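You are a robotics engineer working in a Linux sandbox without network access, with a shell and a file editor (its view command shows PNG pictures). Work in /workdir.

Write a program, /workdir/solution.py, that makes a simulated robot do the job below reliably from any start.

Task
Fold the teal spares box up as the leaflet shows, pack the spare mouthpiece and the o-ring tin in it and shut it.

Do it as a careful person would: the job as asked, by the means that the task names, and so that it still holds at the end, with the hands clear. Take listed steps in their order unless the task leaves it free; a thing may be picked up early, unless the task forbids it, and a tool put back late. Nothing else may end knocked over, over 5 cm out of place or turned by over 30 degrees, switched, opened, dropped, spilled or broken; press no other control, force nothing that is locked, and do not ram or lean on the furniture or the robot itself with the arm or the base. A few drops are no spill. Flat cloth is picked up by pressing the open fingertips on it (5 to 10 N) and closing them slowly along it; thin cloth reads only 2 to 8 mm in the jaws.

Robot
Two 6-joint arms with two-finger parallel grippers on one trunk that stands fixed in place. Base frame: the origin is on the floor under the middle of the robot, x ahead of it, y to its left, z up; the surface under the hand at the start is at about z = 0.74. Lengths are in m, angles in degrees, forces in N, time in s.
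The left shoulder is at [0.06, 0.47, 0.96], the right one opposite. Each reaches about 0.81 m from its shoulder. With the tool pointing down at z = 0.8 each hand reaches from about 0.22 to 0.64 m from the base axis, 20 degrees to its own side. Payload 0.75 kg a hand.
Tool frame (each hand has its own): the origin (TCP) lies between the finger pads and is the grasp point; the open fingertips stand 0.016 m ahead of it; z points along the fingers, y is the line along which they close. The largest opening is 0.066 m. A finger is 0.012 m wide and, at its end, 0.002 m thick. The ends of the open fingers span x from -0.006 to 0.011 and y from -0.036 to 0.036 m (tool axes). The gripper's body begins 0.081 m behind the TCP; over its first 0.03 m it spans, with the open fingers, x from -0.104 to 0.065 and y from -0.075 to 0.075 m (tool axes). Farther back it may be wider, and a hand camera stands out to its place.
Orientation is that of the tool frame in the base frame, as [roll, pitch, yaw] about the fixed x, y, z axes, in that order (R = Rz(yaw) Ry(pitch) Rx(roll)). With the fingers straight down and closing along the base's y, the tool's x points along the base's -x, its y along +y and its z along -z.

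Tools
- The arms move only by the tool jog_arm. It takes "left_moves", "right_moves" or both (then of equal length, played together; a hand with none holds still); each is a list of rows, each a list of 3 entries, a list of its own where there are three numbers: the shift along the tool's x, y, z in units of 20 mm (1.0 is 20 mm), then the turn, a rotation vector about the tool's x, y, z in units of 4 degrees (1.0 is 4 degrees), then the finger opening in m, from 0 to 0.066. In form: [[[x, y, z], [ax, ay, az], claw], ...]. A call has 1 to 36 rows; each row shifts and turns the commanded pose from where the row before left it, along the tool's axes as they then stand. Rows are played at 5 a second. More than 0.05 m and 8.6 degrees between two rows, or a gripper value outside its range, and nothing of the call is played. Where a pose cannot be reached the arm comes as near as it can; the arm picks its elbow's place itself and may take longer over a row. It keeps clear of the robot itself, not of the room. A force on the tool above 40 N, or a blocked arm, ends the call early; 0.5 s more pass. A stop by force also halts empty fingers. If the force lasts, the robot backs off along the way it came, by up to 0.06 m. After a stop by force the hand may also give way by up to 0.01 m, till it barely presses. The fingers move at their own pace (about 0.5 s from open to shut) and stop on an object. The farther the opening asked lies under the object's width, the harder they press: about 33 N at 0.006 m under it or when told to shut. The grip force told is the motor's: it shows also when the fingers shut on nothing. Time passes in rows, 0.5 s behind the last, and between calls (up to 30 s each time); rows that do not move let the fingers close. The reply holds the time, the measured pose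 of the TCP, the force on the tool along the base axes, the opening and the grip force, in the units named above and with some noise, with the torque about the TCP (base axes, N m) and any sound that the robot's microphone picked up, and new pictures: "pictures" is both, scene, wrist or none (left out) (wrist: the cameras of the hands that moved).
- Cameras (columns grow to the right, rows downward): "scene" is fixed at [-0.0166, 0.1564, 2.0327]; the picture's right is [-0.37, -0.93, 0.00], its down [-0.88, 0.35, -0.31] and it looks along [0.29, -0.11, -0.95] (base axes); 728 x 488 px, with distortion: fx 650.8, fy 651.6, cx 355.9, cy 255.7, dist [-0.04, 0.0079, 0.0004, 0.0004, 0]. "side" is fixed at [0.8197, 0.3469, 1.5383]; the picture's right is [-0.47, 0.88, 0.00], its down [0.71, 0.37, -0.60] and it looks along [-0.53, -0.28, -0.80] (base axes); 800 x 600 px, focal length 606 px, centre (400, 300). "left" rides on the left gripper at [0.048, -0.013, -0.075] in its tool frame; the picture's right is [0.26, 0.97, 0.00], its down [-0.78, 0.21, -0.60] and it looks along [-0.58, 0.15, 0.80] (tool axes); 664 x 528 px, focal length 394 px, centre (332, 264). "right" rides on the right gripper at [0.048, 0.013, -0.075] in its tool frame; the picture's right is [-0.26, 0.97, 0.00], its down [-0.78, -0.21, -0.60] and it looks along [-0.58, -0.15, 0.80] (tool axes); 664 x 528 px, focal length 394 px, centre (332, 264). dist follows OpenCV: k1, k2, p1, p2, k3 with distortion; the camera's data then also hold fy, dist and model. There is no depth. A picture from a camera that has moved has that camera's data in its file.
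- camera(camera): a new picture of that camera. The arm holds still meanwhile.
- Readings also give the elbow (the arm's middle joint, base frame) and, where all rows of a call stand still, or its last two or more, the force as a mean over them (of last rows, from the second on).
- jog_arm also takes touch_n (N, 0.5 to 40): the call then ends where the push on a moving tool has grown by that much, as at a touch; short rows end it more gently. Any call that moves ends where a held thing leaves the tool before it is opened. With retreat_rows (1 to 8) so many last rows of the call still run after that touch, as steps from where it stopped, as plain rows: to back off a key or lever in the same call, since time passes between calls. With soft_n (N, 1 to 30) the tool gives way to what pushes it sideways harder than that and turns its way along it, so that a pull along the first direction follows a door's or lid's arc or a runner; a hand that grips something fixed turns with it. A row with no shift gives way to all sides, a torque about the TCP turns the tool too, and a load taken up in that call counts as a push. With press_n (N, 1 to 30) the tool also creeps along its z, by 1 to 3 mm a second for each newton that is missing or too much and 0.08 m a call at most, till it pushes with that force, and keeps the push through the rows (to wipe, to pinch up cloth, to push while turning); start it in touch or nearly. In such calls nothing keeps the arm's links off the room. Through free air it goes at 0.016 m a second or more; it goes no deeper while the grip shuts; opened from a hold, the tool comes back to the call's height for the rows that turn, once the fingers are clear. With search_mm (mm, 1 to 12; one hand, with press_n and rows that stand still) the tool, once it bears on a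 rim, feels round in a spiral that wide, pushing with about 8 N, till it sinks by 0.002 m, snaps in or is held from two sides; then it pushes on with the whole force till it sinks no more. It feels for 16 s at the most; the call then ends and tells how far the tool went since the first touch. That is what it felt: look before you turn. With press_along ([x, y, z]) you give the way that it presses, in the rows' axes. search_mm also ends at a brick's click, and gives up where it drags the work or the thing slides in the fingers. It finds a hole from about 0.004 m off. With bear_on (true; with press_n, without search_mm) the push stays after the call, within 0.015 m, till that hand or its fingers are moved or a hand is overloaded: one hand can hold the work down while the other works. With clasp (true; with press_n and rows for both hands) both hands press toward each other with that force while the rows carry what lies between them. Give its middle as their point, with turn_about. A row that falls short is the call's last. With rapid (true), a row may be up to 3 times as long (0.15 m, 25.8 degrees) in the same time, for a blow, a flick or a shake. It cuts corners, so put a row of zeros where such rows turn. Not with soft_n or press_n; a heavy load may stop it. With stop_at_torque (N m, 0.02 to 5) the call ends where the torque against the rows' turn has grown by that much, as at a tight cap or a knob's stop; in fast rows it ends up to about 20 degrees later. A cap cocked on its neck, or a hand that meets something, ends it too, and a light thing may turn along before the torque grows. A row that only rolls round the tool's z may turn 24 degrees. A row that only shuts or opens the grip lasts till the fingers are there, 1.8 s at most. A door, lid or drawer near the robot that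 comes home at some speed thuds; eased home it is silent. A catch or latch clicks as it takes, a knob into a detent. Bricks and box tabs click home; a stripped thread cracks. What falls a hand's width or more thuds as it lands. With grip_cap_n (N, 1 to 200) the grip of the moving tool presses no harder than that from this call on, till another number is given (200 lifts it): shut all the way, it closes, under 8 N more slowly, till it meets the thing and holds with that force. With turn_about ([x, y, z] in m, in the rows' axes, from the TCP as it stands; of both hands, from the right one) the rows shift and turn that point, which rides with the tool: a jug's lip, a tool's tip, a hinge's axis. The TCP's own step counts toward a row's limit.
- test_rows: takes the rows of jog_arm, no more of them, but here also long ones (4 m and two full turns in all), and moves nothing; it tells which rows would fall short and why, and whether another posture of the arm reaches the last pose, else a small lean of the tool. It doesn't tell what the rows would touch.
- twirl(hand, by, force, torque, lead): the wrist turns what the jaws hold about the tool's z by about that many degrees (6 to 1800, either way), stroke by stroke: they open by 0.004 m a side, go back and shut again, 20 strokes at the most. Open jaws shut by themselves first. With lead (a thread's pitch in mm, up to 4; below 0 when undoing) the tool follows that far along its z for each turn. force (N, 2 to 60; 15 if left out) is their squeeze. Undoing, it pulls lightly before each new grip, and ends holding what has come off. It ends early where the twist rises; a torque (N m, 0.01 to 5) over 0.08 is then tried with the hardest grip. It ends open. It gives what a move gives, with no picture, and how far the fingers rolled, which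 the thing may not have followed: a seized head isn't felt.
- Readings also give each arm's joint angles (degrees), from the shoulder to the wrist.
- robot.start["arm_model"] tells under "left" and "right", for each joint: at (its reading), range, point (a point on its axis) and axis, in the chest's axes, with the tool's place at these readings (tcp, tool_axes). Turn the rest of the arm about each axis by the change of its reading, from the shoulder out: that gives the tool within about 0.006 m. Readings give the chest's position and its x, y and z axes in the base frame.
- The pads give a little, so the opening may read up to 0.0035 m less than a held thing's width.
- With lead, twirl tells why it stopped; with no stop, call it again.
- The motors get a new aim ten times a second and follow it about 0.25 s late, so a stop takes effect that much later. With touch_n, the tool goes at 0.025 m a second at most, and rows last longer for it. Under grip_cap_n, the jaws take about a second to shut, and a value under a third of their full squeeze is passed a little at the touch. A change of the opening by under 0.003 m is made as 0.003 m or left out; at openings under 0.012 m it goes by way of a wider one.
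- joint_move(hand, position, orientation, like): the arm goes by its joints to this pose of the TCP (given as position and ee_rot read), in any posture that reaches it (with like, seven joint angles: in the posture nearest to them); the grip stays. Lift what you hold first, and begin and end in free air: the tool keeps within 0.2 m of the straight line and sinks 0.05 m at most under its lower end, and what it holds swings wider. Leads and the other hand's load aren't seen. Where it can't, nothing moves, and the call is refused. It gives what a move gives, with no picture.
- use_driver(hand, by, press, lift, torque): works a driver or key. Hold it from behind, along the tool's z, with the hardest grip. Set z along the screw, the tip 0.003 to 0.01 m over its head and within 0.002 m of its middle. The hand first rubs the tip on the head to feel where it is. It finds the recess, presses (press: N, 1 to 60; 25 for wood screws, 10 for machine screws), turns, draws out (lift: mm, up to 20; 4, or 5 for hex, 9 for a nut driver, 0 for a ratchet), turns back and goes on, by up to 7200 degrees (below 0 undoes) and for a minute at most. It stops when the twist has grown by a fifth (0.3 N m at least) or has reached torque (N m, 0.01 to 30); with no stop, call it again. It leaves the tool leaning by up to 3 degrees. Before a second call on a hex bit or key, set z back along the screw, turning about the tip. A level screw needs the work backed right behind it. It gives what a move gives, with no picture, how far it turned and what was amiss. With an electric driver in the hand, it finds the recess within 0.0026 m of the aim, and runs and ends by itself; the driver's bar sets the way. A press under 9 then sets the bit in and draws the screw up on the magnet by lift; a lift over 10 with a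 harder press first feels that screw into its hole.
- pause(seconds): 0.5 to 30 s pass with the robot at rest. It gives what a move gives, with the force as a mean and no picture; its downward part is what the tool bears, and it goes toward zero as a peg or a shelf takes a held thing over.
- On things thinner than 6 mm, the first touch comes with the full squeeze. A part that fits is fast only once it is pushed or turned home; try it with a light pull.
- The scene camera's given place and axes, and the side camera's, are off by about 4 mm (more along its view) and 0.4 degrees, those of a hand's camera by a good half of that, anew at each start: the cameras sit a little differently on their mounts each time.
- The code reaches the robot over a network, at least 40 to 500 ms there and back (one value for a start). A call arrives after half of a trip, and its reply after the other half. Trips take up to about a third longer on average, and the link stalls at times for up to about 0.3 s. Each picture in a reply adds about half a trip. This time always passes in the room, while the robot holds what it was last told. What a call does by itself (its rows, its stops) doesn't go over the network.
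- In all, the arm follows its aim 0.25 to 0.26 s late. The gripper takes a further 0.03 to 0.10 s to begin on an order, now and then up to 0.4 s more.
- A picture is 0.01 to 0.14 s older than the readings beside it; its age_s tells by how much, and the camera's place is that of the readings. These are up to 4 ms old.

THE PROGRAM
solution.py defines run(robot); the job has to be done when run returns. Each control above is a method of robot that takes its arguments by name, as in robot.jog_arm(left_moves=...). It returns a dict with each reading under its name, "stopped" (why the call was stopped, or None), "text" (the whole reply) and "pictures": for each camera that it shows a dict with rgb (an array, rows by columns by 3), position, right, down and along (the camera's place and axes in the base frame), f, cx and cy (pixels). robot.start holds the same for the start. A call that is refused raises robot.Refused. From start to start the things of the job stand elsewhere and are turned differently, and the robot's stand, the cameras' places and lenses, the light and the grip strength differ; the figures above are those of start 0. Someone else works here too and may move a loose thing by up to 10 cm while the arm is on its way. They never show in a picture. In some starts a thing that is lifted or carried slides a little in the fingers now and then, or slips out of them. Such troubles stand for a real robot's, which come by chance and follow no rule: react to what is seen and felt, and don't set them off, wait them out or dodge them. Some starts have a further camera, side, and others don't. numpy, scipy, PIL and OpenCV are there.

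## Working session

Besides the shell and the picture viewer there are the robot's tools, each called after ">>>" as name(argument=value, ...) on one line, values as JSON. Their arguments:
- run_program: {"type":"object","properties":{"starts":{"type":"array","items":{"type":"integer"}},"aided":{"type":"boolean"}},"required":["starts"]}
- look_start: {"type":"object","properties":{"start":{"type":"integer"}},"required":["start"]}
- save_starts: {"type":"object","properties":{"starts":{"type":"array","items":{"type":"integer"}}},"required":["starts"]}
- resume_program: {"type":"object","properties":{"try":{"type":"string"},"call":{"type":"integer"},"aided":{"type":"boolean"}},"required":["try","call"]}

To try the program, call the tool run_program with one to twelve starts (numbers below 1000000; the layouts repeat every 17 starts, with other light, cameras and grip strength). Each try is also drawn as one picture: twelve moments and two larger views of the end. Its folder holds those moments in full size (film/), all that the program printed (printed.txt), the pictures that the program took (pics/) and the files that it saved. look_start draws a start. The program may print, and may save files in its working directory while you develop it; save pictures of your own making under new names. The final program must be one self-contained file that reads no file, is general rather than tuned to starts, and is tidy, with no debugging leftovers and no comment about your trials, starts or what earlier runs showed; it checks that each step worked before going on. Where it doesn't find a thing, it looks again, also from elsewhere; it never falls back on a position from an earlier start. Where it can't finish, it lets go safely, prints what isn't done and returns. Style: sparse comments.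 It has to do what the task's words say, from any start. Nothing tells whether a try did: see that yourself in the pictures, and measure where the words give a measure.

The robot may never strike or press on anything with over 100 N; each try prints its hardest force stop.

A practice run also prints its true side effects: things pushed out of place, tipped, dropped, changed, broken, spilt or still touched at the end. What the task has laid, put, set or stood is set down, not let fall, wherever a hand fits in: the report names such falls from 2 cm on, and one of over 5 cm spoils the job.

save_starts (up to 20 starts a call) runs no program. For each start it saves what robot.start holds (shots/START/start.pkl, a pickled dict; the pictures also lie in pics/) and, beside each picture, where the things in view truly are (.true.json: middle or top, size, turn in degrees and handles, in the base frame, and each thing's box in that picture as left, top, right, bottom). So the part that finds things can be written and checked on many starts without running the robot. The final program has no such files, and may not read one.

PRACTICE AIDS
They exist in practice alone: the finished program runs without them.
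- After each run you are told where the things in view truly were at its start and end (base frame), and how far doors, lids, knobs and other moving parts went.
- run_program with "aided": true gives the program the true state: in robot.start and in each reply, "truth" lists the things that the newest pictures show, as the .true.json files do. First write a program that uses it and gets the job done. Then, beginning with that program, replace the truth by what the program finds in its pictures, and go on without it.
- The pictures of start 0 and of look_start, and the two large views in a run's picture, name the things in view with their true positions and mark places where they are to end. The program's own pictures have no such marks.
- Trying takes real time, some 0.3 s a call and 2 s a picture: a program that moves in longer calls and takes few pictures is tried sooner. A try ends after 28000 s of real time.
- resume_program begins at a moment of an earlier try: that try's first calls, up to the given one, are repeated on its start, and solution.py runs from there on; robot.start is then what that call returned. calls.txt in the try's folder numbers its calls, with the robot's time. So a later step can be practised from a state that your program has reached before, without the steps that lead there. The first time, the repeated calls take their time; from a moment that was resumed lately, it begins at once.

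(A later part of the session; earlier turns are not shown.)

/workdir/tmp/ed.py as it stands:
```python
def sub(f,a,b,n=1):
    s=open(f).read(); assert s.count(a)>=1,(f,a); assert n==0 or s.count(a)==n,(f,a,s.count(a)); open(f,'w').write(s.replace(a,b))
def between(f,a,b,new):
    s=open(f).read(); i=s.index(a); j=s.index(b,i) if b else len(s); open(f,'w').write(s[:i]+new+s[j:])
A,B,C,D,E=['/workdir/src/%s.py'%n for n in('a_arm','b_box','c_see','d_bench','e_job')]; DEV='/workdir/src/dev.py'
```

>>> run_program(starts=[1,2,3,4,5,6,7,8], aided=true)

```text
start 1: the program ran to its end; ended at 267 s after 134 calls; force stops 0; side effects: none; picture: runs/042_start1/film.png
truly, at the start (base frame, m): teal spares box middle [0.298, 0.014, 0.741], turned 23.0 degrees; spare mouthpiece middle [0.315, 0.303, 0.749], turned 6.0 degrees; teal spares box inside top [0.297, 0.015, 0.742], turned 23.0 degrees; o-ring tin middle [0.345, -0.227, 0.748], turned -112.0 degrees; teal spares box inner wall middle [0.355, -0.119, 0.741], turned to -0.0 degrees (shut 90.0, open 0.0); teal spares box wall top middle [0.344, -0.092, 0.741], turned to -0.0 degrees (shut 90.0, open 0.0); teal spares box front wall middle [0.332, -0.065, 0.741], turned to -0.0 degrees (shut 90.0, open 0.0); teal spares box right back ear middle [0.362, 0.136, 0.741], turned to 0.0 degrees (shut 90.0, open 0.0); teal spares box right lid wing middle [0.318, 0.212, 0.741], turned to 0.0 degrees (shut 90.0, open 0.0); teal spares box back wall middle [0.263, 0.094, 0.741], turned to -0.0 degrees (shut 90.0, open 0.0); teal spares box lid middle [0.23, 0.17, 0.741], turned to -0.0 degrees (shut 90.0, open 0.0); teal spares box left front ear middle [0.233, -0.108, 0.741], turned to -0.0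 degrees (shut 90.0, open 0.0); teal spares box right front ear middle [0.431, -0.022, 0.741], turned to -0.0 degrees (shut 90.0, open 0.0); teal spares box right side middle [0.397, 0.057, 0.741], turned to -0.0 degrees (shut 90.0, open 0.0); teal spares box lid flap middle [0.199, 0.243, 0.741], turned to -0.0 degrees (shut 90.0, open 0.0); teal spares box left side middle [0.198, -0.028, 0.741], turned to -0.0 degrees (shut 90.0, open 0.0)
truly, at the end (base frame, m): teal spares box middle [0.298, 0.014, 0.741], turned 23.0 degrees; spare mouthpiece middle [0.315, 0.303, 0.749], turned 6.0 degrees; teal spares box inside top [0.297, 0.015, 0.742], turned 23.0 degrees; o-ring tin middle [0.328, -0.279, 0.748], turned -112.0 degrees; teal spares box inner wall middle [0.355, -0.119, 0.741], turned to -0.0 degrees (shut 90.0, open 0.0); teal spares box lid middle [0.23, 0.17, 0.741], turned to -0.0 degrees (shut 90.0, open 0.0); teal spares box wall top middle [0.344, -0.092, 0.741], turned to -0.0 degrees (shut 90.0, open 0.0); teal spares box front wall middle [0.332, -0.065, 0.741], turned to -0.0 degrees (shut 90.0, open 0.0); teal spares box lid flap middle [0.199, 0.243, 0.741], turned to -0.0 degrees (shut 90.0, open 0.0); teal spares box back wall middle [0.263, 0.094, 0.741], turned to -0.0 degrees (shut 90.0, open 0.0); teal spares box left lid wing middle [0.139, 0.134, 0.741], turned to 0.0 degrees (shut 90.0, open 0.0); teal spares box right lid wing middle [0.318, 0.212, 0.741], turned to 0.0 degrees (shut 90.0, open 0.0); teal spares box right front ear middle [0.431, -0.022, 0.741], turned to -0.0 degrees (shut 90.0, open 0.0); teal spares box left front ear middle [0.233, -0.108, 0.741], turned to -0.0 degrees (shut 90.0, open 0.0); teal spares box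 left back ear middle [0.164, 0.051, 0.741], turned to 0.0 degrees (shut 90.0, open 0.0); teal spares box right back ear middle [0.362, 0.136, 0.741], turned to 0.0 degrees (shut 90.0, open 0.0)
truly, parts that move: teal spares box inner wall turns from 90 (shut) to 0 (open) degrees: -0 at the start, -0 to -0 on the way, -0 at the end; teal spares box wall top turns from 90 (shut) to 0 (open) degrees: -0 at the start, -0 to -0 on the way, -0 at the end; teal spares box front wall turns from 90 (shut) to 0 (open) degrees: -0 at the start, -0 to -0 on the way, -0 at the end; teal spares box right back ear turns from 90 (shut) to 0 (open) degrees: 0 at the start, 0 to 0 on the way, 0 at the end; teal spares box right lid wing turns from 90 (shut) to 0 (open) degrees: 0 at the start, 0 to 0 on the way, 0 at the end; teal spares box back wall turns from 90 (shut) to 0 (open) degrees: -0 at the start, -0 to -0 on the way, -0 at the end; teal spares box lid turns from 90 (shut) to 0 (open) degrees: -0 at the start, -0 to -0 on the way, -0 at the end; teal spares box left front ear turns from 90 (shut) to 0 (open) degrees: -0 at the start, -0 to -0 on the way, -0 at the end
slide the blank into reach: the box was not recognised
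slide the blank into reach: the box was not recognised
slide the blank into reach: the box was not recognised
slide the blank into reach: the box was not recognised
slide the blank into reach: the box was not recognised
Stopped: could not slide the blank into reach. Not done: fold the side walls; fold the ears; latch the front wall; fold the back wall, wings and flap; pack the mouthpiece; pack the tin; shut the lid.
retries: ['slide the blank into reach x5'] calls 134 pics 38 real 353s cpu 44s 02:28:59

start 2: the program ran to its end; ended at 211 s after 134 calls; force stops 0; side effects: none; picture: runs/042_start2/film.png
truly, at the start (base frame, m): teal spares box middle [0.277, 0.1, 0.741], turned -23.0 degrees; spare mouthpiece middle [0.32, 0.405, 0.749], turned 0.0 degrees; teal spares box inside top [0.277, 0.101, 0.742], turned -23.0 degrees; o-ring tin middle [0.325, -0.131, 0.748], turned -89.0 degrees; teal spares box right front ear middle [0.343, -0.021, 0.741], turned to -0.0 degrees (shut 90.0, open 0.0); teal spares box wall top middle [0.232, -0.007, 0.741], turned to -0.0 degrees (shut 90.0, open 0.0); teal spares box front wall middle [0.243, 0.02, 0.741], turned to -0.0 degrees (shut 90.0, open 0.0); teal spares box inner wall middle [0.221, -0.034, 0.741], turned to -0.0 degrees (shut 90.0, open 0.0); teal spares box right side middle [0.377, 0.058, 0.741], turned to -0.0 degrees (shut 90.0, open 0.0); teal spares box lid flap middle [0.373, 0.329, 0.741], turned to -0.0 degrees (shut 90.0, open 0.0); teal spares box lid middle [0.342, 0.257, 0.741], turned to -0.0 degrees (shut 90.0, open 0.0); teal spares box left front ear middle [0.144, 0.062, 0.741], turned to -0.0 degrees (shut 90.0, open 0.0); teal spares box right lid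 wing middle [0.434, 0.222, 0.741], turned to 0.0 degrees (shut 90.0, open 0.0); teal spares box left lid wing middle [0.254, 0.297, 0.741], turned to 0.0 degrees (shut 90.0, open 0.0); teal spares box left side middle [0.177, 0.142, 0.741], turned to -0.0 degrees (shut 90.0, open 0.0); teal spares box right back ear middle [0.409, 0.138, 0.741], turned to 0.0 degrees (shut 90.0, open 0.0)
truly, at the end (base frame, m): teal spares box middle [0.277, 0.1, 0.741], turned -23.0 degrees; spare mouthpiece middle [0.32, 0.405, 0.749], turned 0.0 degrees; teal spares box inside top [0.277, 0.101, 0.742], turned -23.0 degrees; o-ring tin middle [0.32, -0.28, 0.748], turned -90.0 degrees; teal spares box inner wall middle [0.221, -0.034, 0.741], turned to -0.0 degrees (shut 90.0, open 0.0); teal spares box lid middle [0.342, 0.257, 0.741], turned to -0.0 degrees (shut 90.0, open 0.0); teal spares box wall top middle [0.232, -0.007, 0.741], turned to -0.0 degrees (shut 90.0, open 0.0); teal spares box front wall middle [0.243, 0.02, 0.741], turned to -0.0 degrees (shut 90.0, open 0.0); teal spares box lid flap middle [0.373, 0.329, 0.741], turned to -0.0 degrees (shut 90.0, open 0.0); teal spares box back wall middle [0.31, 0.18, 0.741], turned to -0.0 degrees (shut 90.0, open 0.0); teal spares box right lid wing middle [0.434, 0.222, 0.741], turned to 0.0 degrees (shut 90.0, open 0.0); teal spares box left lid wing middle [0.254, 0.297, 0.741], turned to 0.0 degrees (shut 90.0, open 0.0); teal spares box left front ear middle [0.144, 0.062, 0.741], turned to -0.0 degrees (shut 90.0, open 0.0); teal spares box right front ear middle [0.343, -0.021, 0.741], turned to -0.0 degrees (shut 90.0, open 0.0); teal spares box right back ear middle [0.409, 0.138, 0.741], turned to 0.0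 degrees (shut 90.0, open 0.0); teal spares box left back ear middle [0.211, 0.221, 0.741], turned to 0.0 degrees (shut 90.0, open 0.0)
truly, parts that move: teal spares box right front ear turns from 90 (shut) to 0 (open) degrees: -0 at the start, -0 to -0 on the way, -0 at the end; teal spares box wall top turns from 90 (shut) to 0 (open) degrees: -0 at the start, -0 to -0 on the way, -0 at the end; teal spares box front wall turns from 90 (shut) to 0 (open) degrees: -0 at the start, -0 to -0 on the way, -0 at the end; teal spares box inner wall turns from 90 (shut) to 0 (open) degrees: -0 at the start, -0 to -0 on the way, -0 at the end; teal spares box right side turns from 90 (shut) to 0 (open) degrees: -0 at the start, -0 to -0 on the way, -0 at the end; teal spares box lid flap turns from 90 (shut) to 0 (open) degrees: -0 at the start, -0 to -0 on the way, -0 at the end; teal spares box lid turns from 90 (shut) to 0 (open) degrees: -0 at the start, -0 to -0 on the way, -0 at the end; teal spares box left front ear turns from 90 (shut) to 0 (open) degrees: -0 at the start, -0 to -0 on the way, -0 at the end
slide the blank into reach: the box was not recognised
slide the blank into reach: the box was not recognised
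slide the blank into reach: the box was not recognised
slide the blank into reach: the box was not recognised
slide the blank into reach: the box was not recognised
Stopped: could not slide the blank into reach. Not done: fold the side walls; fold the ears; latch the front wall; fold the back wall, wings and flap; pack the mouthpiece; pack the tin; shut the lid.
retries: ['slide the blank into reach x5'] calls 134 pics 38 real 309s cpu 33s 02:28:17

start 3: the program ran to its end; ended at 988 s after 528 calls; force stops 4, the hardest at 40 N; side effects: none; picture: runs/042_start3/film.png
truly, at the start (base frame, m): teal spares box middle [0.377, -0.002, 0.741], turned 25.0 degrees; spare mouthpiece middle [0.377, 0.295, 0.749], turned -4.0 degrees; teal spares box inside top [0.377, -0.001, 0.742], turned 25.0 degrees; o-ring tin middle [0.372, -0.233, 0.748], turned -104.0 degrees; teal spares box lid middle [0.306, 0.152, 0.741], turned to -0.0 degrees (shut 90.0, open 0.0); teal spares box back wall middle [0.341, 0.077, 0.741], turned to -0.0 degrees (shut 90.0, open 0.0); teal spares box right lid wing middle [0.393, 0.196, 0.741], turned to 0.0 degrees (shut 90.0, open 0.0); teal spares box lid flap middle [0.272, 0.223, 0.741], turned to -0.0 degrees (shut 90.0, open 0.0); teal spares box left lid wing middle [0.216, 0.113, 0.741], turned to 0.0 degrees (shut 90.0, open 0.0); teal spares box right back ear middle [0.439, 0.122, 0.741], turned to 0.0 degrees (shut 90.0, open 0.0); teal spares box left back ear middle [0.243, 0.03, 0.741], turned to 0.0 degrees (shut 90.0, open 0.0); teal spares box left front ear middle [0.317, -0.126, 0.741], turned to -0.0 degrees (shut 90.0, open 0.0); teal spares box right side middle [0.475, 0.044, 0.741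], turned to -0.0 degrees (shut 90.0, open 0.0); teal spares box left side middle [0.28, -0.048, 0.741], turned to -0.0 degrees (shut 90.0, open 0.0); teal spares box front wall middle [0.414, -0.081, 0.741], turned to -0.0 degrees (shut 90.0, open 0.0); teal spares box wall top middle [0.427, -0.107, 0.741], turned to -0.0 degrees (shut 90.0, open 0.0)
truly, at the end (base frame, m): teal spares box middle [0.351, 0.0, 0.741], turned -1.0 degrees; spare mouthpiece middle [0.321, -0.002, 0.751], turned 88.0 degrees; teal spares box inside top [0.351, 0.001, 0.742], turned -1.0 degrees; o-ring tin middle [0.387, 0.003, 0.75], turned -105.0 degrees; teal spares box lid flap middle [0.354, 0.182, 0.863], turned to 57.5 degrees (shut 90.0, open 0.0); teal spares box lid middle [0.354, 0.149, 0.801], turned to 25.0 degrees (shut 90.0, open 0.0); teal spares box left lid wing middle [0.276, 0.138, 0.817], turned to 90.2 degrees (shut 90.0, open 0.0); teal spares box right lid wing middle [0.431, 0.135, 0.817], turned to 90.5 degrees (shut 90.0, open 0.0); teal spares box wall top middle [0.35, -0.058, 0.795], turned to 86.8 degrees (shut 90.0, open 0.0); teal spares box front wall middle [0.35, -0.06, 0.768], turned to 89.5 degrees (shut 90.0, open 0.0); teal spares box inner wall middle [0.35, -0.055, 0.769], turned to 92.4 degrees (shut 90.0, open 0.0); teal spares box right front ear middle [0.402, -0.058, 0.768], turned to 89.6 degrees (shut 90.0, open 0.0); teal spares box back wall middle [0.353, 0.085, 0.751], turned to 21.0 degrees (shut 90.0, open 0.0); teal spares box left front ear middle [0.298, -0.056, 0.768], turned to 89.6 degrees (shut 90.0, open 0.0); teal spares box left back ear middle [0.3, 0.059, 0.768], turned to 89.1 degrees (shut 90.0, open 0.0); teal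 spares box right back ear middle [0.404, 0.057, 0.768], turned to 89.0 degrees (shut 90.0, open 0.0)
truly, parts that move: teal spares box lid turns from 90 (shut) to 0 (open) degrees: -0 at the start, -0.6 to 50.6 on the way, 25 at the end; teal spares box back wall turns from 90 (shut) to 0 (open) degrees: -0 at the start, -0.9 to 90.5 on the way, 21 at the end; teal spares box right lid wing turns from 90 (shut) to 0 (open) degrees: 0 at the start, 0 to 152.5 on the way, 90.5 at the end; teal spares box lid flap turns from 90 (shut) to 0 (open) degrees: -0 at the start, -14.9 to 99.7 on the way, 57.5 at the end; teal spares box left lid wing turns from 90 (shut) to 0 (open) degrees: 0 at the start, 0 to 152 on the way, 90.2 at the end; teal spares box right back ear turns from 90 (shut) to 0 (open) degrees: 0 at the start, -21.3 to 150.2 on the way, 89 at the end; teal spares box left back ear turns from 90 (shut) to 0 (open) degrees: 0 at the start, -27.7 to 150.4 on the way, 89.1 at the end; teal spares box left front ear turns from 90 (shut) to 0 (open) degrees: -0 at the start, -27.7 to 149.2 on the way, 89.6 at the end
shut the lid: stopped in row 7 (left hand): the force on the tool passed its limit at 40 N (the readings are from after the stop); the commanded pose is now the measured one
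shut the lid: stopped in row 6 (left hand): the force on the tool passed its limit at 40 N (the readings are from after the stop); the commanded pose is now the measured one
shut the lid: stopped in row 7 (left hand): the force on the tool passed its limit at 40 N (the readings are from after the stop); the commanded pose is now the measured one
shut the lid: stopped in row 6 (left hand): the force on the tool passed its limit at 40 N (the readings are from after the stop); the commanded pose is now the measured one
Stopped: could not shut the lid. Not done: shut the lid.
retries: ['slide the blank into reach x2', 'raise the back wall x2', 'shut the lid x4'] calls 528 pics 143 real 1464s cpu 92s 02:28:57

start 4: the program ran to its end; ended at 1044 s after 561 calls; force stops 4, the hardest at 40 N; side effects: none; picture: runs/042_start4/film.png
truly, at the start (base frame, m): teal spares box middle [0.404, 0.055, 0.741], turned -15.0 degrees; spare mouthpiece middle [0.45, 0.399, 0.749], turned -6.0 degrees; teal spares box inside top [0.405, 0.057, 0.742], turned -15.0 degrees; o-ring tin middle [0.459, -0.164, 0.748], turned -66.0 degrees; teal spares box left lid wing middle [0.355, 0.247, 0.741], turned to 0.0 degrees (shut 90.0, open 0.0); teal spares box lid flap middle [0.468, 0.295, 0.741], turned to -0.0 degrees (shut 90.0, open 0.0); teal spares box lid middle [0.448, 0.219, 0.741], turned to -0.0 degrees (shut 90.0, open 0.0); teal spares box left back ear middle [0.322, 0.166, 0.741], turned to 0.0 degrees (shut 90.0, open 0.0); teal spares box left front ear middle [0.278, 0.0, 0.741], turned to -0.0 degrees (shut 90.0, open 0.0); teal spares box back wall middle [0.427, 0.139, 0.741], turned to -0.0 degrees (shut 90.0, open 0.0); teal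 spares box right lid wing middle [0.543, 0.197, 0.741], turned to 0.0 degrees (shut 90.0, open 0.0); teal spares box wall top middle [0.374, -0.057, 0.741], turned to -0.0 degrees (shut 90.0, open 0.0); teal spares box inner wall middle [0.367, -0.085, 0.741], turned to -0.0 degrees (shut 90.0, open 0.0); teal spares box front wall middle [0.382, -0.028, 0.741], turned to -0.0 degrees (shut 90.0, open 0.0); teal spares box left side middle [0.3, 0.083, 0.741], turned to -0.0 degrees (shut 90.0, open 0.0); teal spares box right back ear middle [0.531, 0.111, 0.741], turned to 0.0 degrees (shut 90.0, open 0.0)
truly, at the end (base frame, m): teal spares box middle [0.355, -0.011, 0.741], turned -1.0 degrees; spare mouthpiece middle [0.312, -0.005, 0.763], turned -8.0 degrees; teal spares box inside top [0.355, -0.01, 0.742], turned -1.0 degrees; o-ring tin middle [0.39, -0.01, 0.75], turned -66.0 degrees; teal spares box lid flap middle [0.358, 0.175, 0.86], turned to 58.1 degrees (shut 90.0, open 0.0); teal spares box lid middle [0.358, 0.139, 0.799], turned to 22.9 degrees (shut 90.0, open 0.0); teal spares box right lid wing middle [0.435, 0.127, 0.816], turned to 90.5 degrees (shut 90.0, open 0.0); teal spares box left lid wing middle [0.28, 0.129, 0.816], turned to 89.9 degrees (shut 90.0, open 0.0); teal spares box wall top middle [0.354, -0.069, 0.795], turned to 85.5 degrees (shut 90.0, open 0.0); teal spares box front wall middle [0.354, -0.071, 0.768], turned to 89.5 degrees (shut 90.0, open 0.0); teal spares box inner wall middle [0.354, -0.066, 0.769], turned to 93.7 degrees (shut 90.0, open 0.0); teal spares box back wall middle [0.357, 0.074, 0.751], turned to 20.8 degrees (shut 90.0, open 0.0); teal spares box right front ear middle [0.406, -0.069, 0.768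], turned to 89.6 degrees (shut 90.0, open 0.0); teal spares box left front ear middle [0.303, -0.068, 0.768], turned to 89.6 degrees (shut 90.0, open 0.0); teal spares box right back ear middle [0.409, 0.046, 0.768], turned to 89.0 degrees (shut 90.0, open 0.0); teal spares box left back ear middle [0.304, 0.047, 0.768], turned to 89.0 degrees (shut 90.0, open 0.0)
truly, parts that move: teal spares box left lid wing turns from 90 (shut) to 0 (open) degrees: 0 at the start, 0 to 151.5 on the way, 89.9 at the end; teal spares box lid flap turns from 90 (shut) to 0 (open) degrees: -0 at the start, -14.6 to 100.4 on the way, 58.1 at the end; teal spares box lid turns from 90 (shut) to 0 (open) degrees: -0 at the start, -0.9 to 51.5 on the way, 22.9 at the end; teal spares box left back ear turns from 90 (shut) to 0 (open) degrees: 0 at the start, -29.5 to 150.3 on the way, 89 at the end; teal spares box left front ear turns from 90 (shut) to 0 (open) degrees: -0 at the start, -29.6 to 150 on the way, 89.6 at the end; teal spares box back wall turns from 90 (shut) to 0 (open) degrees: -0 at the start, -0.6 to 90.5 on the way, 20.8 at the end; teal spares box right lid wing turns from 90 (shut) to 0 (open) degrees: 0 at the start, 0 to 152.5 on the way, 90.5 at the end; teal spares box wall top turns from 90 (shut) to 0 (open) degrees: -0 at the start, -0.7 to 98.7 on the way, 85.5 at the end
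pack the mouthpiece: the mouthpiece slipped from the fingers
shut the lid: stopped in row 7 (left hand): the force on the tool passed its limit at 40 N (the readings are from after the stop); the commanded pose is now the measured one
shut the lid: stopped in row 7 (left hand): the force on the tool passed its limit at 40 N (the readings are from after the stop); the commanded pose is now the measured one
shut the lid: stopped in row 7 (left hand): the force on the tool passed its limit at 40 N (the readings are from after the stop); the commanded pose is now the measured one
shut the lid: stopped in row 7 (left hand): the force on the tool passed its limit at 40 N (the readings are from after the stop); the commanded pose is now the measured one
Stopped: could not shut the lid. Not done: shut the lid.
retries: ['slide the blank into reach x2', 'latch the front wall x2', 'raise the back wall x2', 'pack the mouthpiece x2', 'shut the lid x4'] calls 561 pics 149 real 1587s cpu 75s 02:28:17

start 5: the program ran to its end; ended at 637 s after 328 calls; force stops 0; side effects: none; picture: runs/042_start5/film.png
truly, at the start (base frame, m): teal spares box middle [0.323, 0.05, 0.741], turned 28.0 degrees; spare mouthpiece middle [0.398, 0.337, 0.749], turned -25.0 degrees; teal spares box inside top [0.322, 0.051, 0.742], turned 28.0 degrees; o-ring tin middle [0.378, -0.184, 0.748], turned -100.0 degrees; teal spares box inner wall middle [0.391, -0.078, 0.741], turned to -0.0 degrees (shut 90.0, open 0.0); teal spares box wall top middle [0.377, -0.053, 0.741], turned to -0.0 degrees (shut 90.0, open 0.0); teal spares box left front ear middle [0.268, -0.077, 0.741], turned to -0.0 degrees (shut 90.0, open 0.0); teal spares box front wall middle [0.364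, -0.027, 0.741], turned to -0.0 degrees (shut 90.0, open 0.0); teal spares box left side middle [0.227, -0.001, 0.741], turned to -0.0 degrees (shut 90.0, open 0.0); teal spares box right front ear middle [0.459, 0.024, 0.741], turned to -0.0 degrees (shut 90.0, open 0.0); teal spares box right lid wing middle [0.328, 0.248, 0.741], turned to 0.0 degrees (shut 90.0, open 0.0); teal spares box right back ear middle [0.378, 0.176, 0.741], turned to 0.0 degrees (shut 90.0, open 0.0); teal spares box right side middle [0.418, 0.1, 0.741], turned to -0.0 degrees (shut 90.0, open 0.0); teal spares box left back ear middle [0.187, 0.075, 0.741], turned to 0.0 degrees (shut 90.0, open 0.0); teal spares box back wall middle [0.282, 0.126, 0.741], turned to -0.0 degrees (shut 90.0, open 0.0); teal spares box lid middle [0.244, 0.2, 0.741], turned to -0.0 degrees (shut 90.0, open 0.0)
truly, at the end (base frame, m): teal spares box middle [0.345, -0.009, 0.741], turned 0.0 degrees; spare mouthpiece middle [0.398, 0.337, 0.749], turned -25.0 degrees; teal spares box inside top [0.345, -0.008, 0.742], turned 0.0 degrees; o-ring tin middle [0.328, -0.283, 0.748], turned -99.0 degrees; teal spares box inner wall middle [0.345, -0.078, 0.799], turned to 72.9 degrees (shut 90.0, open 0.0); teal spares box wall top middle [0.345, -0.102, 0.786], turned to 31.3 degrees (shut 90.0, open 0.0); teal spares box front wall middle [0.345, -0.085, 0.762], turned to 51.8 degrees (shut 90.0, open 0.0); teal spares box lid middle [0.344, 0.161, 0.741], turned to 0.0 degrees (shut 90.0, open 0.0); teal spares box right front ear middle [0.398, -0.067, 0.769], turned to 88.4 degrees (shut 90.0, open 0.0); teal spares box left front ear middle [0.293, -0.067, 0.768], turned to 88.1 degrees (shut 90.0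, open 0.0); teal spares box right back ear middle [0.398, 0.05, 0.769], turned to 86.8 degrees (shut 90.0, open 0.0); teal spares box left back ear middle [0.292, 0.049, 0.768], turned to 87.6 degrees (shut 90.0, open 0.0); teal spares box back wall middle [0.344, 0.078, 0.741], turned to -0.0 degrees (shut 90.0, open 0.0); teal spares box lid flap middle [0.344, 0.24, 0.741], turned to 0.0 degrees (shut 90.0, open 0.0); teal spares box left lid wing middle [0.247, 0.163, 0.741], turned to 0.3 degrees (shut 90.0, open 0.0); teal spares box right lid wing middle [0.442, 0.164, 0.741], turned to 0.3 degrees (shut 90.0, open 0.0)
truly, parts that move: teal spares box inner wall turns from 90 (shut) to 0 (open) degrees: -0 at the start, -0 to 132.6 on the way, 72.9 at the end; teal spares box wall top turns from 90 (shut) to 0 (open) degrees: -0 at the start, -0.8 to 58.8 on the way, 31.3 at the end; teal spares box left front ear turns from 90 (shut) to 0 (open) degrees: -0 at the start, -27.7 to 148.6 on the way, 88.1 at the end; teal spares box front wall turns from 90 (shut) to 0 (open) degrees: -0 at the start, -3.5 to 90.5 on the way, 51.8 at the end; teal spares box left side turns from 90 (shut) to 0 (open) degrees: -0 at the start, -0 to 150 on the way, 88.9 at the end; teal spares box right front ear turns from 90 (shut) to 0 (open) degrees: -0 at the start, -20.1 to 149.1 on the way, 88.4 at the end; teal spares box right lid wing turns from 90 (shut) to 0 (open) degrees: 0 at the start, 0 to 0.3 on the way, 0.3 at the end; teal spares box right back ear turns from 90 (shut) to 0 (open) degrees: 0 at the start, -20.1 to 149.3 on the way, 86.8 at the end
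Stopped: could not latch the front wall. Not done: latch the front wall; fold the back wall, wings and flap; pack the mouthpiece; pack the tin; shut the lid.
retries: ['latch the front wall x3'] calls 328 pics 83 real 981s cpu 47s 02:28:19

start 6: the program ran to its end; ended at 619 s after 342 calls; force stops 0; side effects: none; picture: runs/042_start6/film.png
truly, at the start (base frame, m): teal spares box middle [0.371, -0.112, 0.741], turned 0.0 degrees; spare mouthpiece middle [0.346, 0.234, 0.749], turned -3.0 degrees; teal spares box inside top [0.371, -0.111, 0.742], turned 0.0 degrees; o-ring tin middle [0.37, -0.315, 0.748], turned -90.0 degrees; teal spares box lid middle [0.372, 0.057, 0.741], turned to -0.0 degrees (shut 90.0, open 0.0); teal spares box left lid wing middle [0.275, 0.061, 0.741], turned to 0.0 degrees (shut 90.0, open 0.0); teal spares box back wall middle [0.372, -0.026, 0.741], turned to -0.0 degrees (shut 90.0, open 0.0); teal spares box lid flap middle [0.373, 0.136, 0.741], turned to -0.0 degrees (shut 90.0, open 0.0); teal spares box left back ear middle [0.264, -0.026, 0.741], turned to 0.0 degrees (shut 90.0, open 0.0); teal spares box right lid wing middle [0.47, 0.06, 0.741], turned to 0.0 degrees (shut 90.0, open 0.0); teal spares box right back ear middle [0.48, -0.027, 0.741], turned to 0.0 degrees (shut 90.0, open 0.0); teal spares box left side middle [0.263, -0.112, 0.741], turned to -0.0 degrees (shut 90.0, open 0.0); teal spares box right side middle [0.479, -0.113, 0.741], turned to -0.0 degrees (shut 90.0, open 0.0); teal spares box inner wall middle [0.37, -0.257, 0.741], turned to -0.0 degrees (shut 90.0, open 0.0); teal spares box wall top middle [0.37, -0.228, 0.741], turned to -0.0 degrees (shut 90.0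, open 0.0); teal spares box front wall middle [0.371, -0.199, 0.741], turned to -0.0 degrees (shut 90.0, open 0.0)
truly, at the end (base frame, m): teal spares box middle [0.342, -0.009, 0.741], turned 4.0 degrees; spare mouthpiece middle [0.386, 0.326, 0.749], turned -4.0 degrees; teal spares box inside top [0.342, -0.008, 0.742], turned 4.0 degrees; o-ring tin middle [0.37, -0.315, 0.748], turned -90.0 degrees; teal spares box wall top middle [0.348, -0.102, 0.786], turned to 31.8 degrees (shut 90.0, open 0.0); teal spares box inner wall middle [0.347, -0.078, 0.799], turned to 73.1 degrees (shut 90.0, open 0.0); teal spares box front wall middle [0.347, -0.085, 0.762], turned to 51.9 degrees (shut 90.0, open 0.0); teal spares box lid middle [0.331, 0.16, 0.741], turned to -0.0 degrees (shut 90.0, open 0.0); teal spares box right front ear middle [0.399, -0.063, 0.769], turned to 88.8 degrees (shut 90.0, open 0.0); teal spares box right back ear middle [0.392, 0.053, 0.769], turned to 87.4 degrees (shut 90.0, open 0.0); teal spares box left front ear middle [0.294, -0.07, 0.768], turned to 88.9 degrees (shut 90.0, open 0.0); teal spares box left back ear middle [0.286, 0.046, 0.768], turned to 87.3 degrees (shut 90.0, open 0.0); teal spares box back wall middle [0.337, 0.078, 0.741], turned to -0.0 degrees (shut 90.0, open 0.0); teal spares box lid flap middle [0.326, 0.239, 0.741], turned to 0.1 degrees (shut 90.0, open 0.0); teal spares box right lid wing middle [0.429, 0.17, 0.741], turned to 0.3 degrees (shut 90.0, open 0.0); teal spares box left lid wing middle [0.234, 0.157, 0.741], turned to 0.3 degrees (shut 90.0, open 0.0)
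truly, parts that move: teal spares box lid turns from 90 (shut) to 0 (open) degrees: -0 at the start, -0.5 to 1 on the way, -0 at the end; teal spares box left lid wing turns from 90 (shut) to 0 (open) degrees: 0 at the start, 0 to 0.3 on the way, 0.3 at the end; teal spares box back wall turns from 90 (shut) to 0 (open) degrees: -0 at the start, -1.3 to 1 on the way, -0 at the end; teal spares box lid flap turns from 90 (shut) to 0 (open) degrees: -0 at the start, -0 to 0.2 on the way, 0.1 at the end; teal spares box left back ear turns from 90 (shut) to 0 (open) degrees: 0 at the start, -26.7 to 150.5 on the way, 87.3 at the end; teal spares box right lid wing turns from 90 (shut) to 0 (open) degrees: 0 at the start, 0 to 0.4 on the way, 0.3 at the end; teal spares box right back ear turns from 90 (shut) to 0 (open) degrees: 0 at the start, -19.6 to 150.5 on the way, 87.4 at the end; teal spares box left side turns from 90 (shut) to 0 (open) degrees: -0 at the start, -0 to 148.7 on the way, 89.2 at the end
Stopped: could not latch the front wall. Not done: latch the front wall; fold the back wall, wings and flap; pack the mouthpiece; pack the tin; shut the lid.
retries: ['slide the blank into reach x2', 'latch the front wall x3'] calls 342 pics 87 real 936s cpu 38s 02:28:59

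start 7: the program ran to its end; ended at 1235 s after 598 calls; force stops 2, the hardest at 40 N; side effects: none; picture: runs/042_start7/film.png
truly, at the start (base frame, m): teal spares box middle [0.384, 0.059, 0.741], turned -34.0 degrees; spare mouthpiece middle [0.39, 0.362, 0.749], turned -5.0 degrees; teal spares box inside top [0.385, 0.06, 0.742], turned -34.0 degrees; o-ring tin middle [0.389, -0.169, 0.748], turned -80.0 degrees; teal spares box wall top middle [0.32, -0.038, 0.741], turned to -0.0 degrees (shut 90.0, open 0.0); teal spares box front wall middle [0.336, -0.013, 0.741], turned to -0.0 degrees (shut 90.0, open 0.0); teal spares box inner wall middle [0.304, -0.062, 0.741], turned to -0.0 degrees (shut 90.0, open 0.0); teal spares box right front ear middle [0.426, -0.073, 0.741], turned to -0.0 degrees (shut 90.0, open 0.0); teal spares box right side middle [0.474, -0.001, 0.741], turned to -0.0 degrees (shut 90.0, open 0.0); teal spares box left front ear middle [0.246, 0.046, 0.741], turned to -0.0 degrees (shut 90.0, open 0.0); teal spares box left side middle [0.294, 0.119, 0.741], turned to -0.0 degrees (shut 90.0, open 0.0); teal spares box left lid wing middle [0.398, 0.257, 0.741], turned to 0.0 degrees (shut 90.0, open 0.0); teal spares box left back ear middle [0.342, 0.19, 0.741], turned to 0.0 degrees (shut 90.0, open 0.0); teal spares box back wall middle [0.432, 0.131, 0.741], turned to -0.0 degrees (shut 90.0, open 0.0); teal spares box right back ear middle [0.521, 0.071, 0.741], turned to 0.0 degrees (shut 90.0, open 0.0); teal spares box lid middle [0.478, 0.2, 0.741], turned to -0.0 degrees (shut 90.0, open 0.0)
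truly, at the end (base frame, m): teal spares box middle [0.348, -0.01, 0.741], turned -1.0 degrees; teal spares box inside top [0.348, -0.008, 0.742], turned -1.0 degrees; o-ring tin middle [0.384, -0.011, 0.75], turned -80.0 degrees; teal spares box wall top middle [0.347, -0.067, 0.795], turned to 86.4 degrees (shut 90.0, open 0.0); teal spares box front wall middle [0.347, -0.069, 0.768], turned to 89.5 degrees (shut 90.0, open 0.0); teal spares box inner wall middle [0.347, -0.064, 0.769], turned to 92.8 degrees (shut 90.0, open 0.0); teal spares box lid flap middle [0.347, -0.061, 0.771], turned to 87.1 degrees (shut 90.0, open 0.0); teal spares box right front ear middle [0.399, -0.068, 0.768], turned to 89.6 degrees (shut 90.0, open 0.0); teal spares box left front ear middle [0.295, -0.066, 0.768], turned to 89.6 degrees (shut 90.0, open 0.0); teal spares box lid middle [0.348, -0.004, 0.794], turned to 92.8 degrees (shut 90.0, open 0.0); teal spares box right lid wing middle [0.426, -0.008, 0.774], turned to 89.1 degrees (shut 90.0, open 0.0); teal spares box left lid wing middle [0.271, -0.006, 0.774], turned to 90.5 degrees (shut 90.0, open 0.0); teal spares box right side middle [0.43, -0.011, 0.768], turned to 89.5 degrees (shut 90.0, open 0.0); teal spares box left side middle [0.267, -0.008, 0.768], turned to 89.5 degrees (shut 90.0, open 0.0); teal spares box back wall middle [0.349, 0.051, 0.768], turned to 87.8 degrees (shut 90.0, open 0.0); teal spares box right back ear middle [0.402, 0.047, 0.768], turned to 89.5 degrees (shut 90.0, open 0.0)
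truly, parts that move: teal spares box wall top turns from 90 (shut) to 0 (open) degrees: -0 at the start, -0.8 to 99.1 on the way, 86.4 at the end; teal spares box front wall turns from 90 (shut) to 0 (open) degrees: -0 at the start, -1.1 to 90.6 on the way, 89.5 at the end; teal spares box inner wall turns from 90 (shut) to 0 (open) degrees: -0 at the start, -0.7 to 106.3 on the way, 92.8 at the end; teal spares box right front ear turns from 90 (shut) to 0 (open) degrees: -0 at the start, -20 to 148.1 on the way, 89.6 at the end; teal spares box right side turns from 90 (shut) to 0 (open) degrees: -0 at the start, -0 to 146.5 on the way, 89.5 at the end; teal spares box left front ear turns from 90 (shut) to 0 (open) degrees: -0 at the start, -22.5 to 150.2 on the way, 89.6 at the end; teal spares box left side turns from 90 (shut) to 0 (open) degrees: -0 at the start, -0 to 147.2 on the way, 89.5 at the end; teal spares box left lid wing turns from 90 (shut) to 0 (open) degrees: 0 at the start, 0 to 152.5 on the way, 90.5 at the end
set the tin aside: the tin was missed
shut the lid: stopped in row 7 (left hand): the force on the tool passed its limit at 40 N (the readings are from after the stop); the commanded pose is now the measured one
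shut the lid: stopped in row 7 (left hand): the force on the tool passed its limit at 40 N (the readings are from after the stop); the commanded pose is now the measured one
The box is folded, packed and shut.
retries: ['set the tin aside x2', 'slide the blank into reach x2', 'slide the blank into reach x2', 'lift the front wall x6', 'raise the back wall x2', 'shut the lid x3'] calls 598 pics 159 real 1791s cpu 68s 02:29:00

start 8: the program ran to its end; ended at 759 s after 394 calls; force stops 1, the hardest at 40 N; side effects: none; picture: runs/042_start8/film.png
truly, at the start (base frame, m): teal spares box middle [0.478, -0.002, 0.741], turned -10.0 degrees; spare mouthpiece middle [0.455, 0.326, 0.749], turned 5.0 degrees; teal spares box inside top [0.478, 0.0, 0.742], turned -10.0 degrees; o-ring tin middle [0.46, -0.217, 0.748], turned -93.0 degrees; teal spares box left back ear middle [0.387, 0.102, 0.741], turned to 0.0 degrees (shut 90.0, open 0.0); teal spares box left lid wing middle [0.412, 0.185, 0.741], turned to 0.0 degrees (shut 90.0, open 0.0); teal spares box left side middle [0.371, 0.017, 0.741], turned to -0.0 degrees (shut 90.0, open 0.0); teal spares box left front ear middle [0.357, -0.068, 0.741], turned to -0.0 degrees (shut 90.0, open 0.0); teal spares box inner wall middle [0.453, -0.145, 0.741], turned to -0.0 degrees (shut 90.0, open 0.0); teal spares box wall top middle [0.458, -0.116, 0.741], turned to -0.0 degrees (shut 90.0, open 0.0); teal spares box back wall middle [0.493, 0.084, 0.741], turned to -0.0 degrees (shut 90.0, open 0.0); teal spares box lid middle [0.507, 0.166, 0.741], turned to -0.0 degrees (shut 90.0, open 0.0); teal spares box front wall middle [0.463, -0.087, 0.741], turned to -0.0 degrees (shut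 90.0, open 0.0); teal spares box lid flap middle [0.521, 0.243, 0.741], turned to -0.0 degrees (shut 90.0, open 0.0); teal spares box right front ear middle [0.569, -0.105, 0.741], turned to -0.0 degrees (shut 90.0, open 0.0); teal spares box right lid wing middle [0.604, 0.152, 0.741], turned to 0.0 degrees (shut 90.0, open 0.0)
truly, at the end (base frame, m): teal spares box middle [0.351, -0.015, 0.741], turned 4.0 degrees; spare mouthpiece middle [0.455, 0.326, 0.749], turned 5.0 degrees; teal spares box inside top [0.351, -0.014, 0.742], turned 4.0 degrees; o-ring tin middle [0.332, -0.275, 0.748], turned -93.0 degrees; teal spares box wall top middle [0.355, -0.072, 0.795], turned to 84.6 degrees (shut 90.0, open 0.0); teal spares box front wall middle [0.355, -0.075, 0.768], turned to 89.5 degrees (shut 90.0, open 0.0); teal spares box inner wall middle [0.354, -0.069, 0.769], turned to 94.6 degrees (shut 90.0, open 0.0); teal spares box lid middle [0.339, 0.154, 0.741], turned to -0.1 degrees (shut 90.0, open 0.0); teal spares box left front ear middle [0.303, -0.076, 0.768], turned to 89.6 degrees (shut 90.0, open 0.0); teal spares box right front ear middle [0.407, -0.069, 0.768], turned to 89.6 degrees (shut 90.0, open 0.0); teal spares box left back ear middle [0.292, 0.047, 0.768], turned to 72.3 degrees (shut 90.0, open 0.0); teal spares box right back ear middle [0.4, 0.055, 0.768], turned to 72.1 degrees (shut 90.0, open 0.0); teal spares box back wall middle [0.345, 0.072, 0.741], turned to 0.1 degrees (shut 90.0, open 0.0); teal spares box lid flap middle [0.334, 0.233, 0.741], turned to 0.1 degrees (shut 90.0, open 0.0); teal spares box left lid wing middle [0.242, 0.151, 0.741], turned to 0.3 degrees (shut 90.0, open 0.0); teal spares box right lid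 wing middle [0.436, 0.164, 0.741], turned to 0.3 degrees (shut 90.0, open 0.0)
truly, parts that move: teal spares box left back ear turns from 90 (shut) to 0 (open) degrees: 0 at the start, -24.5 to 149.9 on the way, 72.3 at the end; teal spares box left lid wing turns from 90 (shut) to 0 (open) degrees: 0 at the start, 0 to 0.3 on the way, 0.3 at the end; teal spares box left side turns from 90 (shut) to 0 (open) degrees: -0 at the start, -0 to 147.9 on the way, 89.1 at the end; teal spares box left front ear turns from 90 (shut) to 0 (open) degrees: -0 at the start, -24.6 to 150 on the way, 89.6 at the end; teal spares box inner wall turns from 90 (shut) to 0 (open) degrees: -0 at the start, -0.4 to 106.9 on the way, 94.6 at the end; teal spares box wall top turns from 90 (shut) to 0 (open) degrees: -0 at the start, -0.8 to 101.7 on the way, 84.6 at the end; teal spares box back wall turns from 90 (shut) to 0 (open) degrees: -0 at the start, -2.1 to 1.6 on the way, 0.1 at the end; teal spares box lid turns from 90 (shut) to 0 (open) degrees: -0 at the start, -0.5 to 1.5 on the way, -0.1 at the end
latch the front wall: stopped in row 4 (left hand): the force on the tool passed its limit at 40 N (the readings are from after the stop); the commanded pose is now the measured one
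Stopped: could not latch the front wall. Not done: latch the front wall; fold the back wall, wings and flap; pack the mouthpiece; pack the tin; shut the lid.
retries: ['slide the blank into reach x2', 'slide the blank into reach x3', 'lift the front wall x3', 'latch the front wall x3'] calls 394 pics 104 real 1144s cpu 73s 02:28:19
```

```bash
cd /workdir
for s in 1 2; do grep -v MARK runs/042_start$s/log.txt | sed -n '13,20p' | cut -c1-160; done; for s in 3 4 5 6 7 8; do echo == $s; awk '/STEP 3/{f=1} /STEP 4/{f=0} f' runs/042_start$s/log.txt | grep -v spot | cut -c1-190; done
```

```text
#34 spot tin right [ 345. -227.    0.] e[0. 0. 0.] 
#45 spot tin right [ 328. -278.    0.] e[0. 1. 0.] 
#47 > rs [298 14 23.4] e(3.2 -0.2 -0.0) n11 180/62
#51 FAIL stage s [297 14 23.4] e(3.2 -0.2 -0.1) n6 151/81
#51 FAILED slide the blank into reach the box was not recognised
#63 > lrs [298 14 23.4] e(3.3 -0.1 -0.1) B-0~3 W-0~3 n9 468/73
#67 FAIL stage s [297 14 23.4] e(3.3 -0.1 -0.1) B-0~3 W-0~3 n6 149/81
#67 FAILED slide the blank into reach the box was not recognised
#34 spot tin right [ 329. -128.    0.] e[4. 3. 0.] 
#45 spot tin right [ 326. -281.    0.] e[ 6. -1.  0.] 
#47 > rs [277 100 -22.7] e(4.1 4.0 -0.1) n15 171/61
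#51 FAIL stage s [277 100 -22.8] e(4.1 4.1 -0.0) n6 105/64
#51 FAILED slide the blank into reach the box was not recognised
#63 > lrs [277 100 -22.7] e(4.3 3.5 0.0) F--0~3 n5 446/52
#67 FAIL stage s [277 100 -22.8] e(4.3 3.4 0.1) F--0~3 n6 107/70
#67 FAILED slide the blank into reach the box was not recognised
== 3
MARK STEP 3 258
#264 lift_edge r [347 -9 3.5] e(-2.2 -1.1 -0.2) n3 37/13
#274 > rs [347 -9 3.5] e(-2.8 -1.2 -0.1) WT5(+4)~6 IW14(-3)~5 n6 188/37
MARK lift the front wall 274
#278 roll s [347 -9 3.5] e(-3.1 -1.3 -0.1) WT5(+3)~6 IW14(-3)~5 n1 176/31
   #291 TEXT heard: click, click
#299 > lrs [345 -8 3.4] e(-3.0 -2.4 -0.2) FW90 WT86(+10)~7 IW93~8 S+91 F+90(-2) S-90 F-90(-2) n4 582/92
MARK latch the front wall 299
== 4
MARK STEP 3 240
#246 lift_edge r [349 -14 2.8] e(-2.1 2.4 -0.2) IW1(-3) n3 33/14
#256 > rs [349 -15 2.8] e(-2.4 2.3 -0.1) WT3(+8)~5 IW19(-7)~5 n2 232/12
MARK lift the front wall 256
#260 roll s [349 -15 2.8] e(-2.5 2.4 -0.1) WT3(+8)~5 IW19(-7)~5 W-2 n1 207/3
#284 > lrs [349 -14 3.0] e(-2.7 1.6 -0.2) FW90(-2) WT83(+19)~7 IW96(-4)~8 S+91 F-90(-2) W-0(+1) n8 609/68
#288 roll s [349 -14 2.9] e(-2.7 2.0 -0.2) FW90(-2) WT83(+23)~7 IW96(-4)~8 n1 229/12
   #299 TEXT heard: click, click
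#307 > lrs [348 -14 2.6] e(-2.5 2.0 -0.2) FW90(-2) WT86(+16)~7 IW93(-1)~8 n4 628/49
MARK latch the front wall 307
== 5
MARK STEP 3 227
#233 lift_edge r [349 -12 1.1] e(-1.5 1.6 -0.3) n3 36/8
#243 > rs [350 -13 1.1] e(-2.5 2.3 -0.1) WT4(+6)~5 IW17(-6)~5 n2 226/13
MARK lift the front wall 243
#247 roll s [350 -13 1.1] e(-2.8 2.3 -0.1) WT4(+5)~5 IW17(-6)~5 F+88(-2) n1 208/7
#271 > lrs [348 -10 1.0] e(-2.6 0.3 -0.2) FW52(-1) WT31(+23)~3 IW73(-22)~3 F+88(-2) n4 579/87
#275 roll s [348 -10 0.9] e(-2.8 0.9 -0.2) FW52(-3) WT31(+25) IW73(-24) F+88(-2) n1 244/0
#296 > lrs [346 -10 0.5] e(-2.6 0.2 -0.2) WT32(+22)~3 IW73(-26)~3 F+88(-3) n4 593/47
#300 roll s [346 -10 0.5] e(-2.7 0.5 -0.2) FW52(-2) WT32(+24) IW73(-29)~3 F+88(-3) n1 244/0
#321 > lrs [345 -9 0.1] e(-2.6 -0.1 -0.2) WT31(+23)~3 IW73(-27)~3 F+88(-3) n4 592/46
retries: ['latch the front wall x3'] calls 328 pics 83 real 981s cpu 47s 02:28:19
== 6
MARK STEP 3 240
#246 lift_edge r [348 -13 3.9] e(3.7 2.7 -0.1) n3 38/12
#256 > rs [347 -13 3.9] e(3.6 2.5 0.0) WT3(+6)~5 IW17(-6)~5 n2 259/5
MARK lift the front wall 256
#260 roll s [347 -13 3.9] e(3.4 2.4 0.0) WT3(+5)~5 IW17(-6)~5 n1 236/1
   #270 STOP stopped in row 6 (right hand): the held thing left the tool; the commanded pose is now the
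#285 > lrs [346 -12 4.3] e(3.4 1.6 -0.2) FW52(-2) WT32(+21)~3 IW73(-25)~3 n4 585/46
#289 roll s [346 -12 4.3] e(3.1 1.8 -0.1) FW52(-3) WT32(+23)~3 IW73(-26)~3 n1 258/1
#310 > lrs [345 -10 4.0] e(3.2 1.1 -0.2) WT32(+21)~3 IW73(-25)~3 n4 581/44
#314 roll s [345 -10 4.0] e(3.0 1.5 -0.1) FW52(-2) WT32(+23)~3 IW73(-27)~3 n1 255/1
#335 > lrs [342 -9 3.6] e(3.6 1.0 -0.0) FW52(-2) WT32(+23) IW73(-27) n4 583/47
retries: ['slide the blank into reach x2', 'latch the front wall x3'] calls 342 pics 87 real 936s cpu 38s 02:28:59
== 7
MARK STEP 3 278
#284 lift_edge r [352 -12 4.5] e(0.6 3.3 0.1) n3 36/9
#294 > rs [352 -13 4.6] e(0.1 3.6 -0.0) WT-1~6 IW-1~5 n2 246/4
#298 lift_edge r [352 -13 4.6] e(0.2 3.4 0.0) WT-1~5 IW-1(+2)~5 n3 37/10
#308 > rs [352 -14 4.7] e(0.1 3.7 -0.1) WT-0(-2)~5 IW-0(+2)~5 n2 244/4
#312 lift_edge r [352 -14 4.7] e(0.1 3.5 -0.0) WT-0(-2)~5 IW-0(+3)~5 n3 37/9
#322 > rs [352 -15 4.7] e(0.1 3.7 0.0) WT-0(-3)~5 IW0(+4)~5 n2 243/5
#326 lift_edge r [352 -15 4.7] e(-0.1 3.5 0.0) WT-0(-4)~5 IW0(+5)~4 n3 37/9
#336 > rs [353 -17 4.8] e(0.1 3.8 0.0) WT-0(-5)~5 IW-0(+5)~4 n2 244/4
#340 lift_edge r [353 -17 4.8] e(0.1 3.6 0.1) WT-0(-5)~4 IW-0(+6)~4 n3 37/9
#350 > rs [353 -19 4.8] e(0.2 3.8 0.1) WT1(-7)~4 IW1(+7)~4 n2 243/4
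#354 lift_edge r [353 -18 4.8] e(0.3 3.5 0.1) WT1(-8)~4 IW1(+9)~4 B+88(+2)~3 W+0~3 F-88~3 B-88(+1)~3 n1 39/4
#364 > rs [353 -20 5.0] e(0.1 4.1 -0.0) FW0(-2) WT4(+5)~6 IW14(-3)~5 FL1~3 B+88(+2)~3 W+0~3 S-88~3 F-88~3 B-88(+1)~3 n2 234/4
MARK lift the front wall 364
#368 roll s [353 -20 5.0] e(0.2 3.9 -0.0) WT4(+4)~5 IW14(-3)~5 FL1~3 B+88(+2)~3 W+0~3 S-88~3 F-88~3 B-88(+1)~3 n1 215/1
   #383 TEXT heard: click, click
#391 > lrs [351 -18 4.9] e(-0.2 3.3 -0.2) FW90(-2) WT86(+10)~7 IW93~8 S+91 F+90(-2) S-90 F-90(-1)~3 n4 579/51
MARK latch the front wall 391
== 8
MARK STEP 3 269
#275 lift_edge r [348 -2 4.0] e(-3.3 -2.6 -0.4) IW0(-2) S+88(+2) n2 39/5
#285 > rs [348 -3 4.1] e(-5.6 -1.7 -0.3) n2 179/33
#289 lift_edge r [348 -3 4.1] e(-5.7 -2.0 -0.2) n3 35/9
#299 > rs [349 -3 4.1] e(-5.7 -1.6 -0.2) WT-0~6 IW2~5 n6 170/38
#303 lift_edge r [349 -3 4.1] e(-5.7 -1.8 -0.2) WT-0~5 IW2~5 n3 36/10
#313 > rs [349 -5 4.2] e(-5.6 -1.4 -0.2) WT4(+2)~6 IW10(-1)~5 n6 178/39
MARK lift the front wall 313
#317 roll s [349 -5 4.2] e(-5.2 -2.0 -0.1) WT4(+2)~6 IW10~5 n1 165/30
#341 > lrs [348 -4 4.0] e(-4.6 -1.3 0.0) FW90(-3) WT84(-10) IW95(-52)~7 S+90 F+90(-3) S-90 F-90(-2) n4 618/52
#345 roll s [348 -4 4.0] e(-3.7 0.4 0.1) FW90(-3) WT84(-9) IW95(-52)~7 F+90(-3) n1 162/2
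   #350 STOP stopped in row 4 (left hand): the force on the tool passed its limit at 40 N (the readings
#350 FAILED latch the front wall stopped in row 4 (left hand): the force on the tool passed its limit at 40 N (the readings are from after the stop); the commanded pose is now the measured o
#362 > lrs [352 -15 4.4] e(-5.9 1.2 -0.3) FW90(-3) WT78(-3) IW101(-58) LID0(-2) F+90(-3) B+72(+18) F-90(-3) B-72(+17) n4 612/78
#366 roll s [352 -15 4.4] e(-7.4 0.6 -0.7) FW90(-3) WT78(-3) IW101(-58) LID0(-2) S+89(+1) F+90(-3) B+72(+18) F-90(-3) B-72(+17) n1 147/18
#387 > lrs [351 -15 4.0] e(-6.3 0.3 -0.5) FW90(-2) WT85(-9) IW95(-52) LID-0(-2) S+91 B+72(+17) W+0(-2) n8 612/86
retries: ['slide the blank into reach x2', 'slide the blank into reach x3', 'lift the front wall x3', 'latch the front wall x3'] calls 394 pics 104 real 1144s cpu 73s 02:28:19
```

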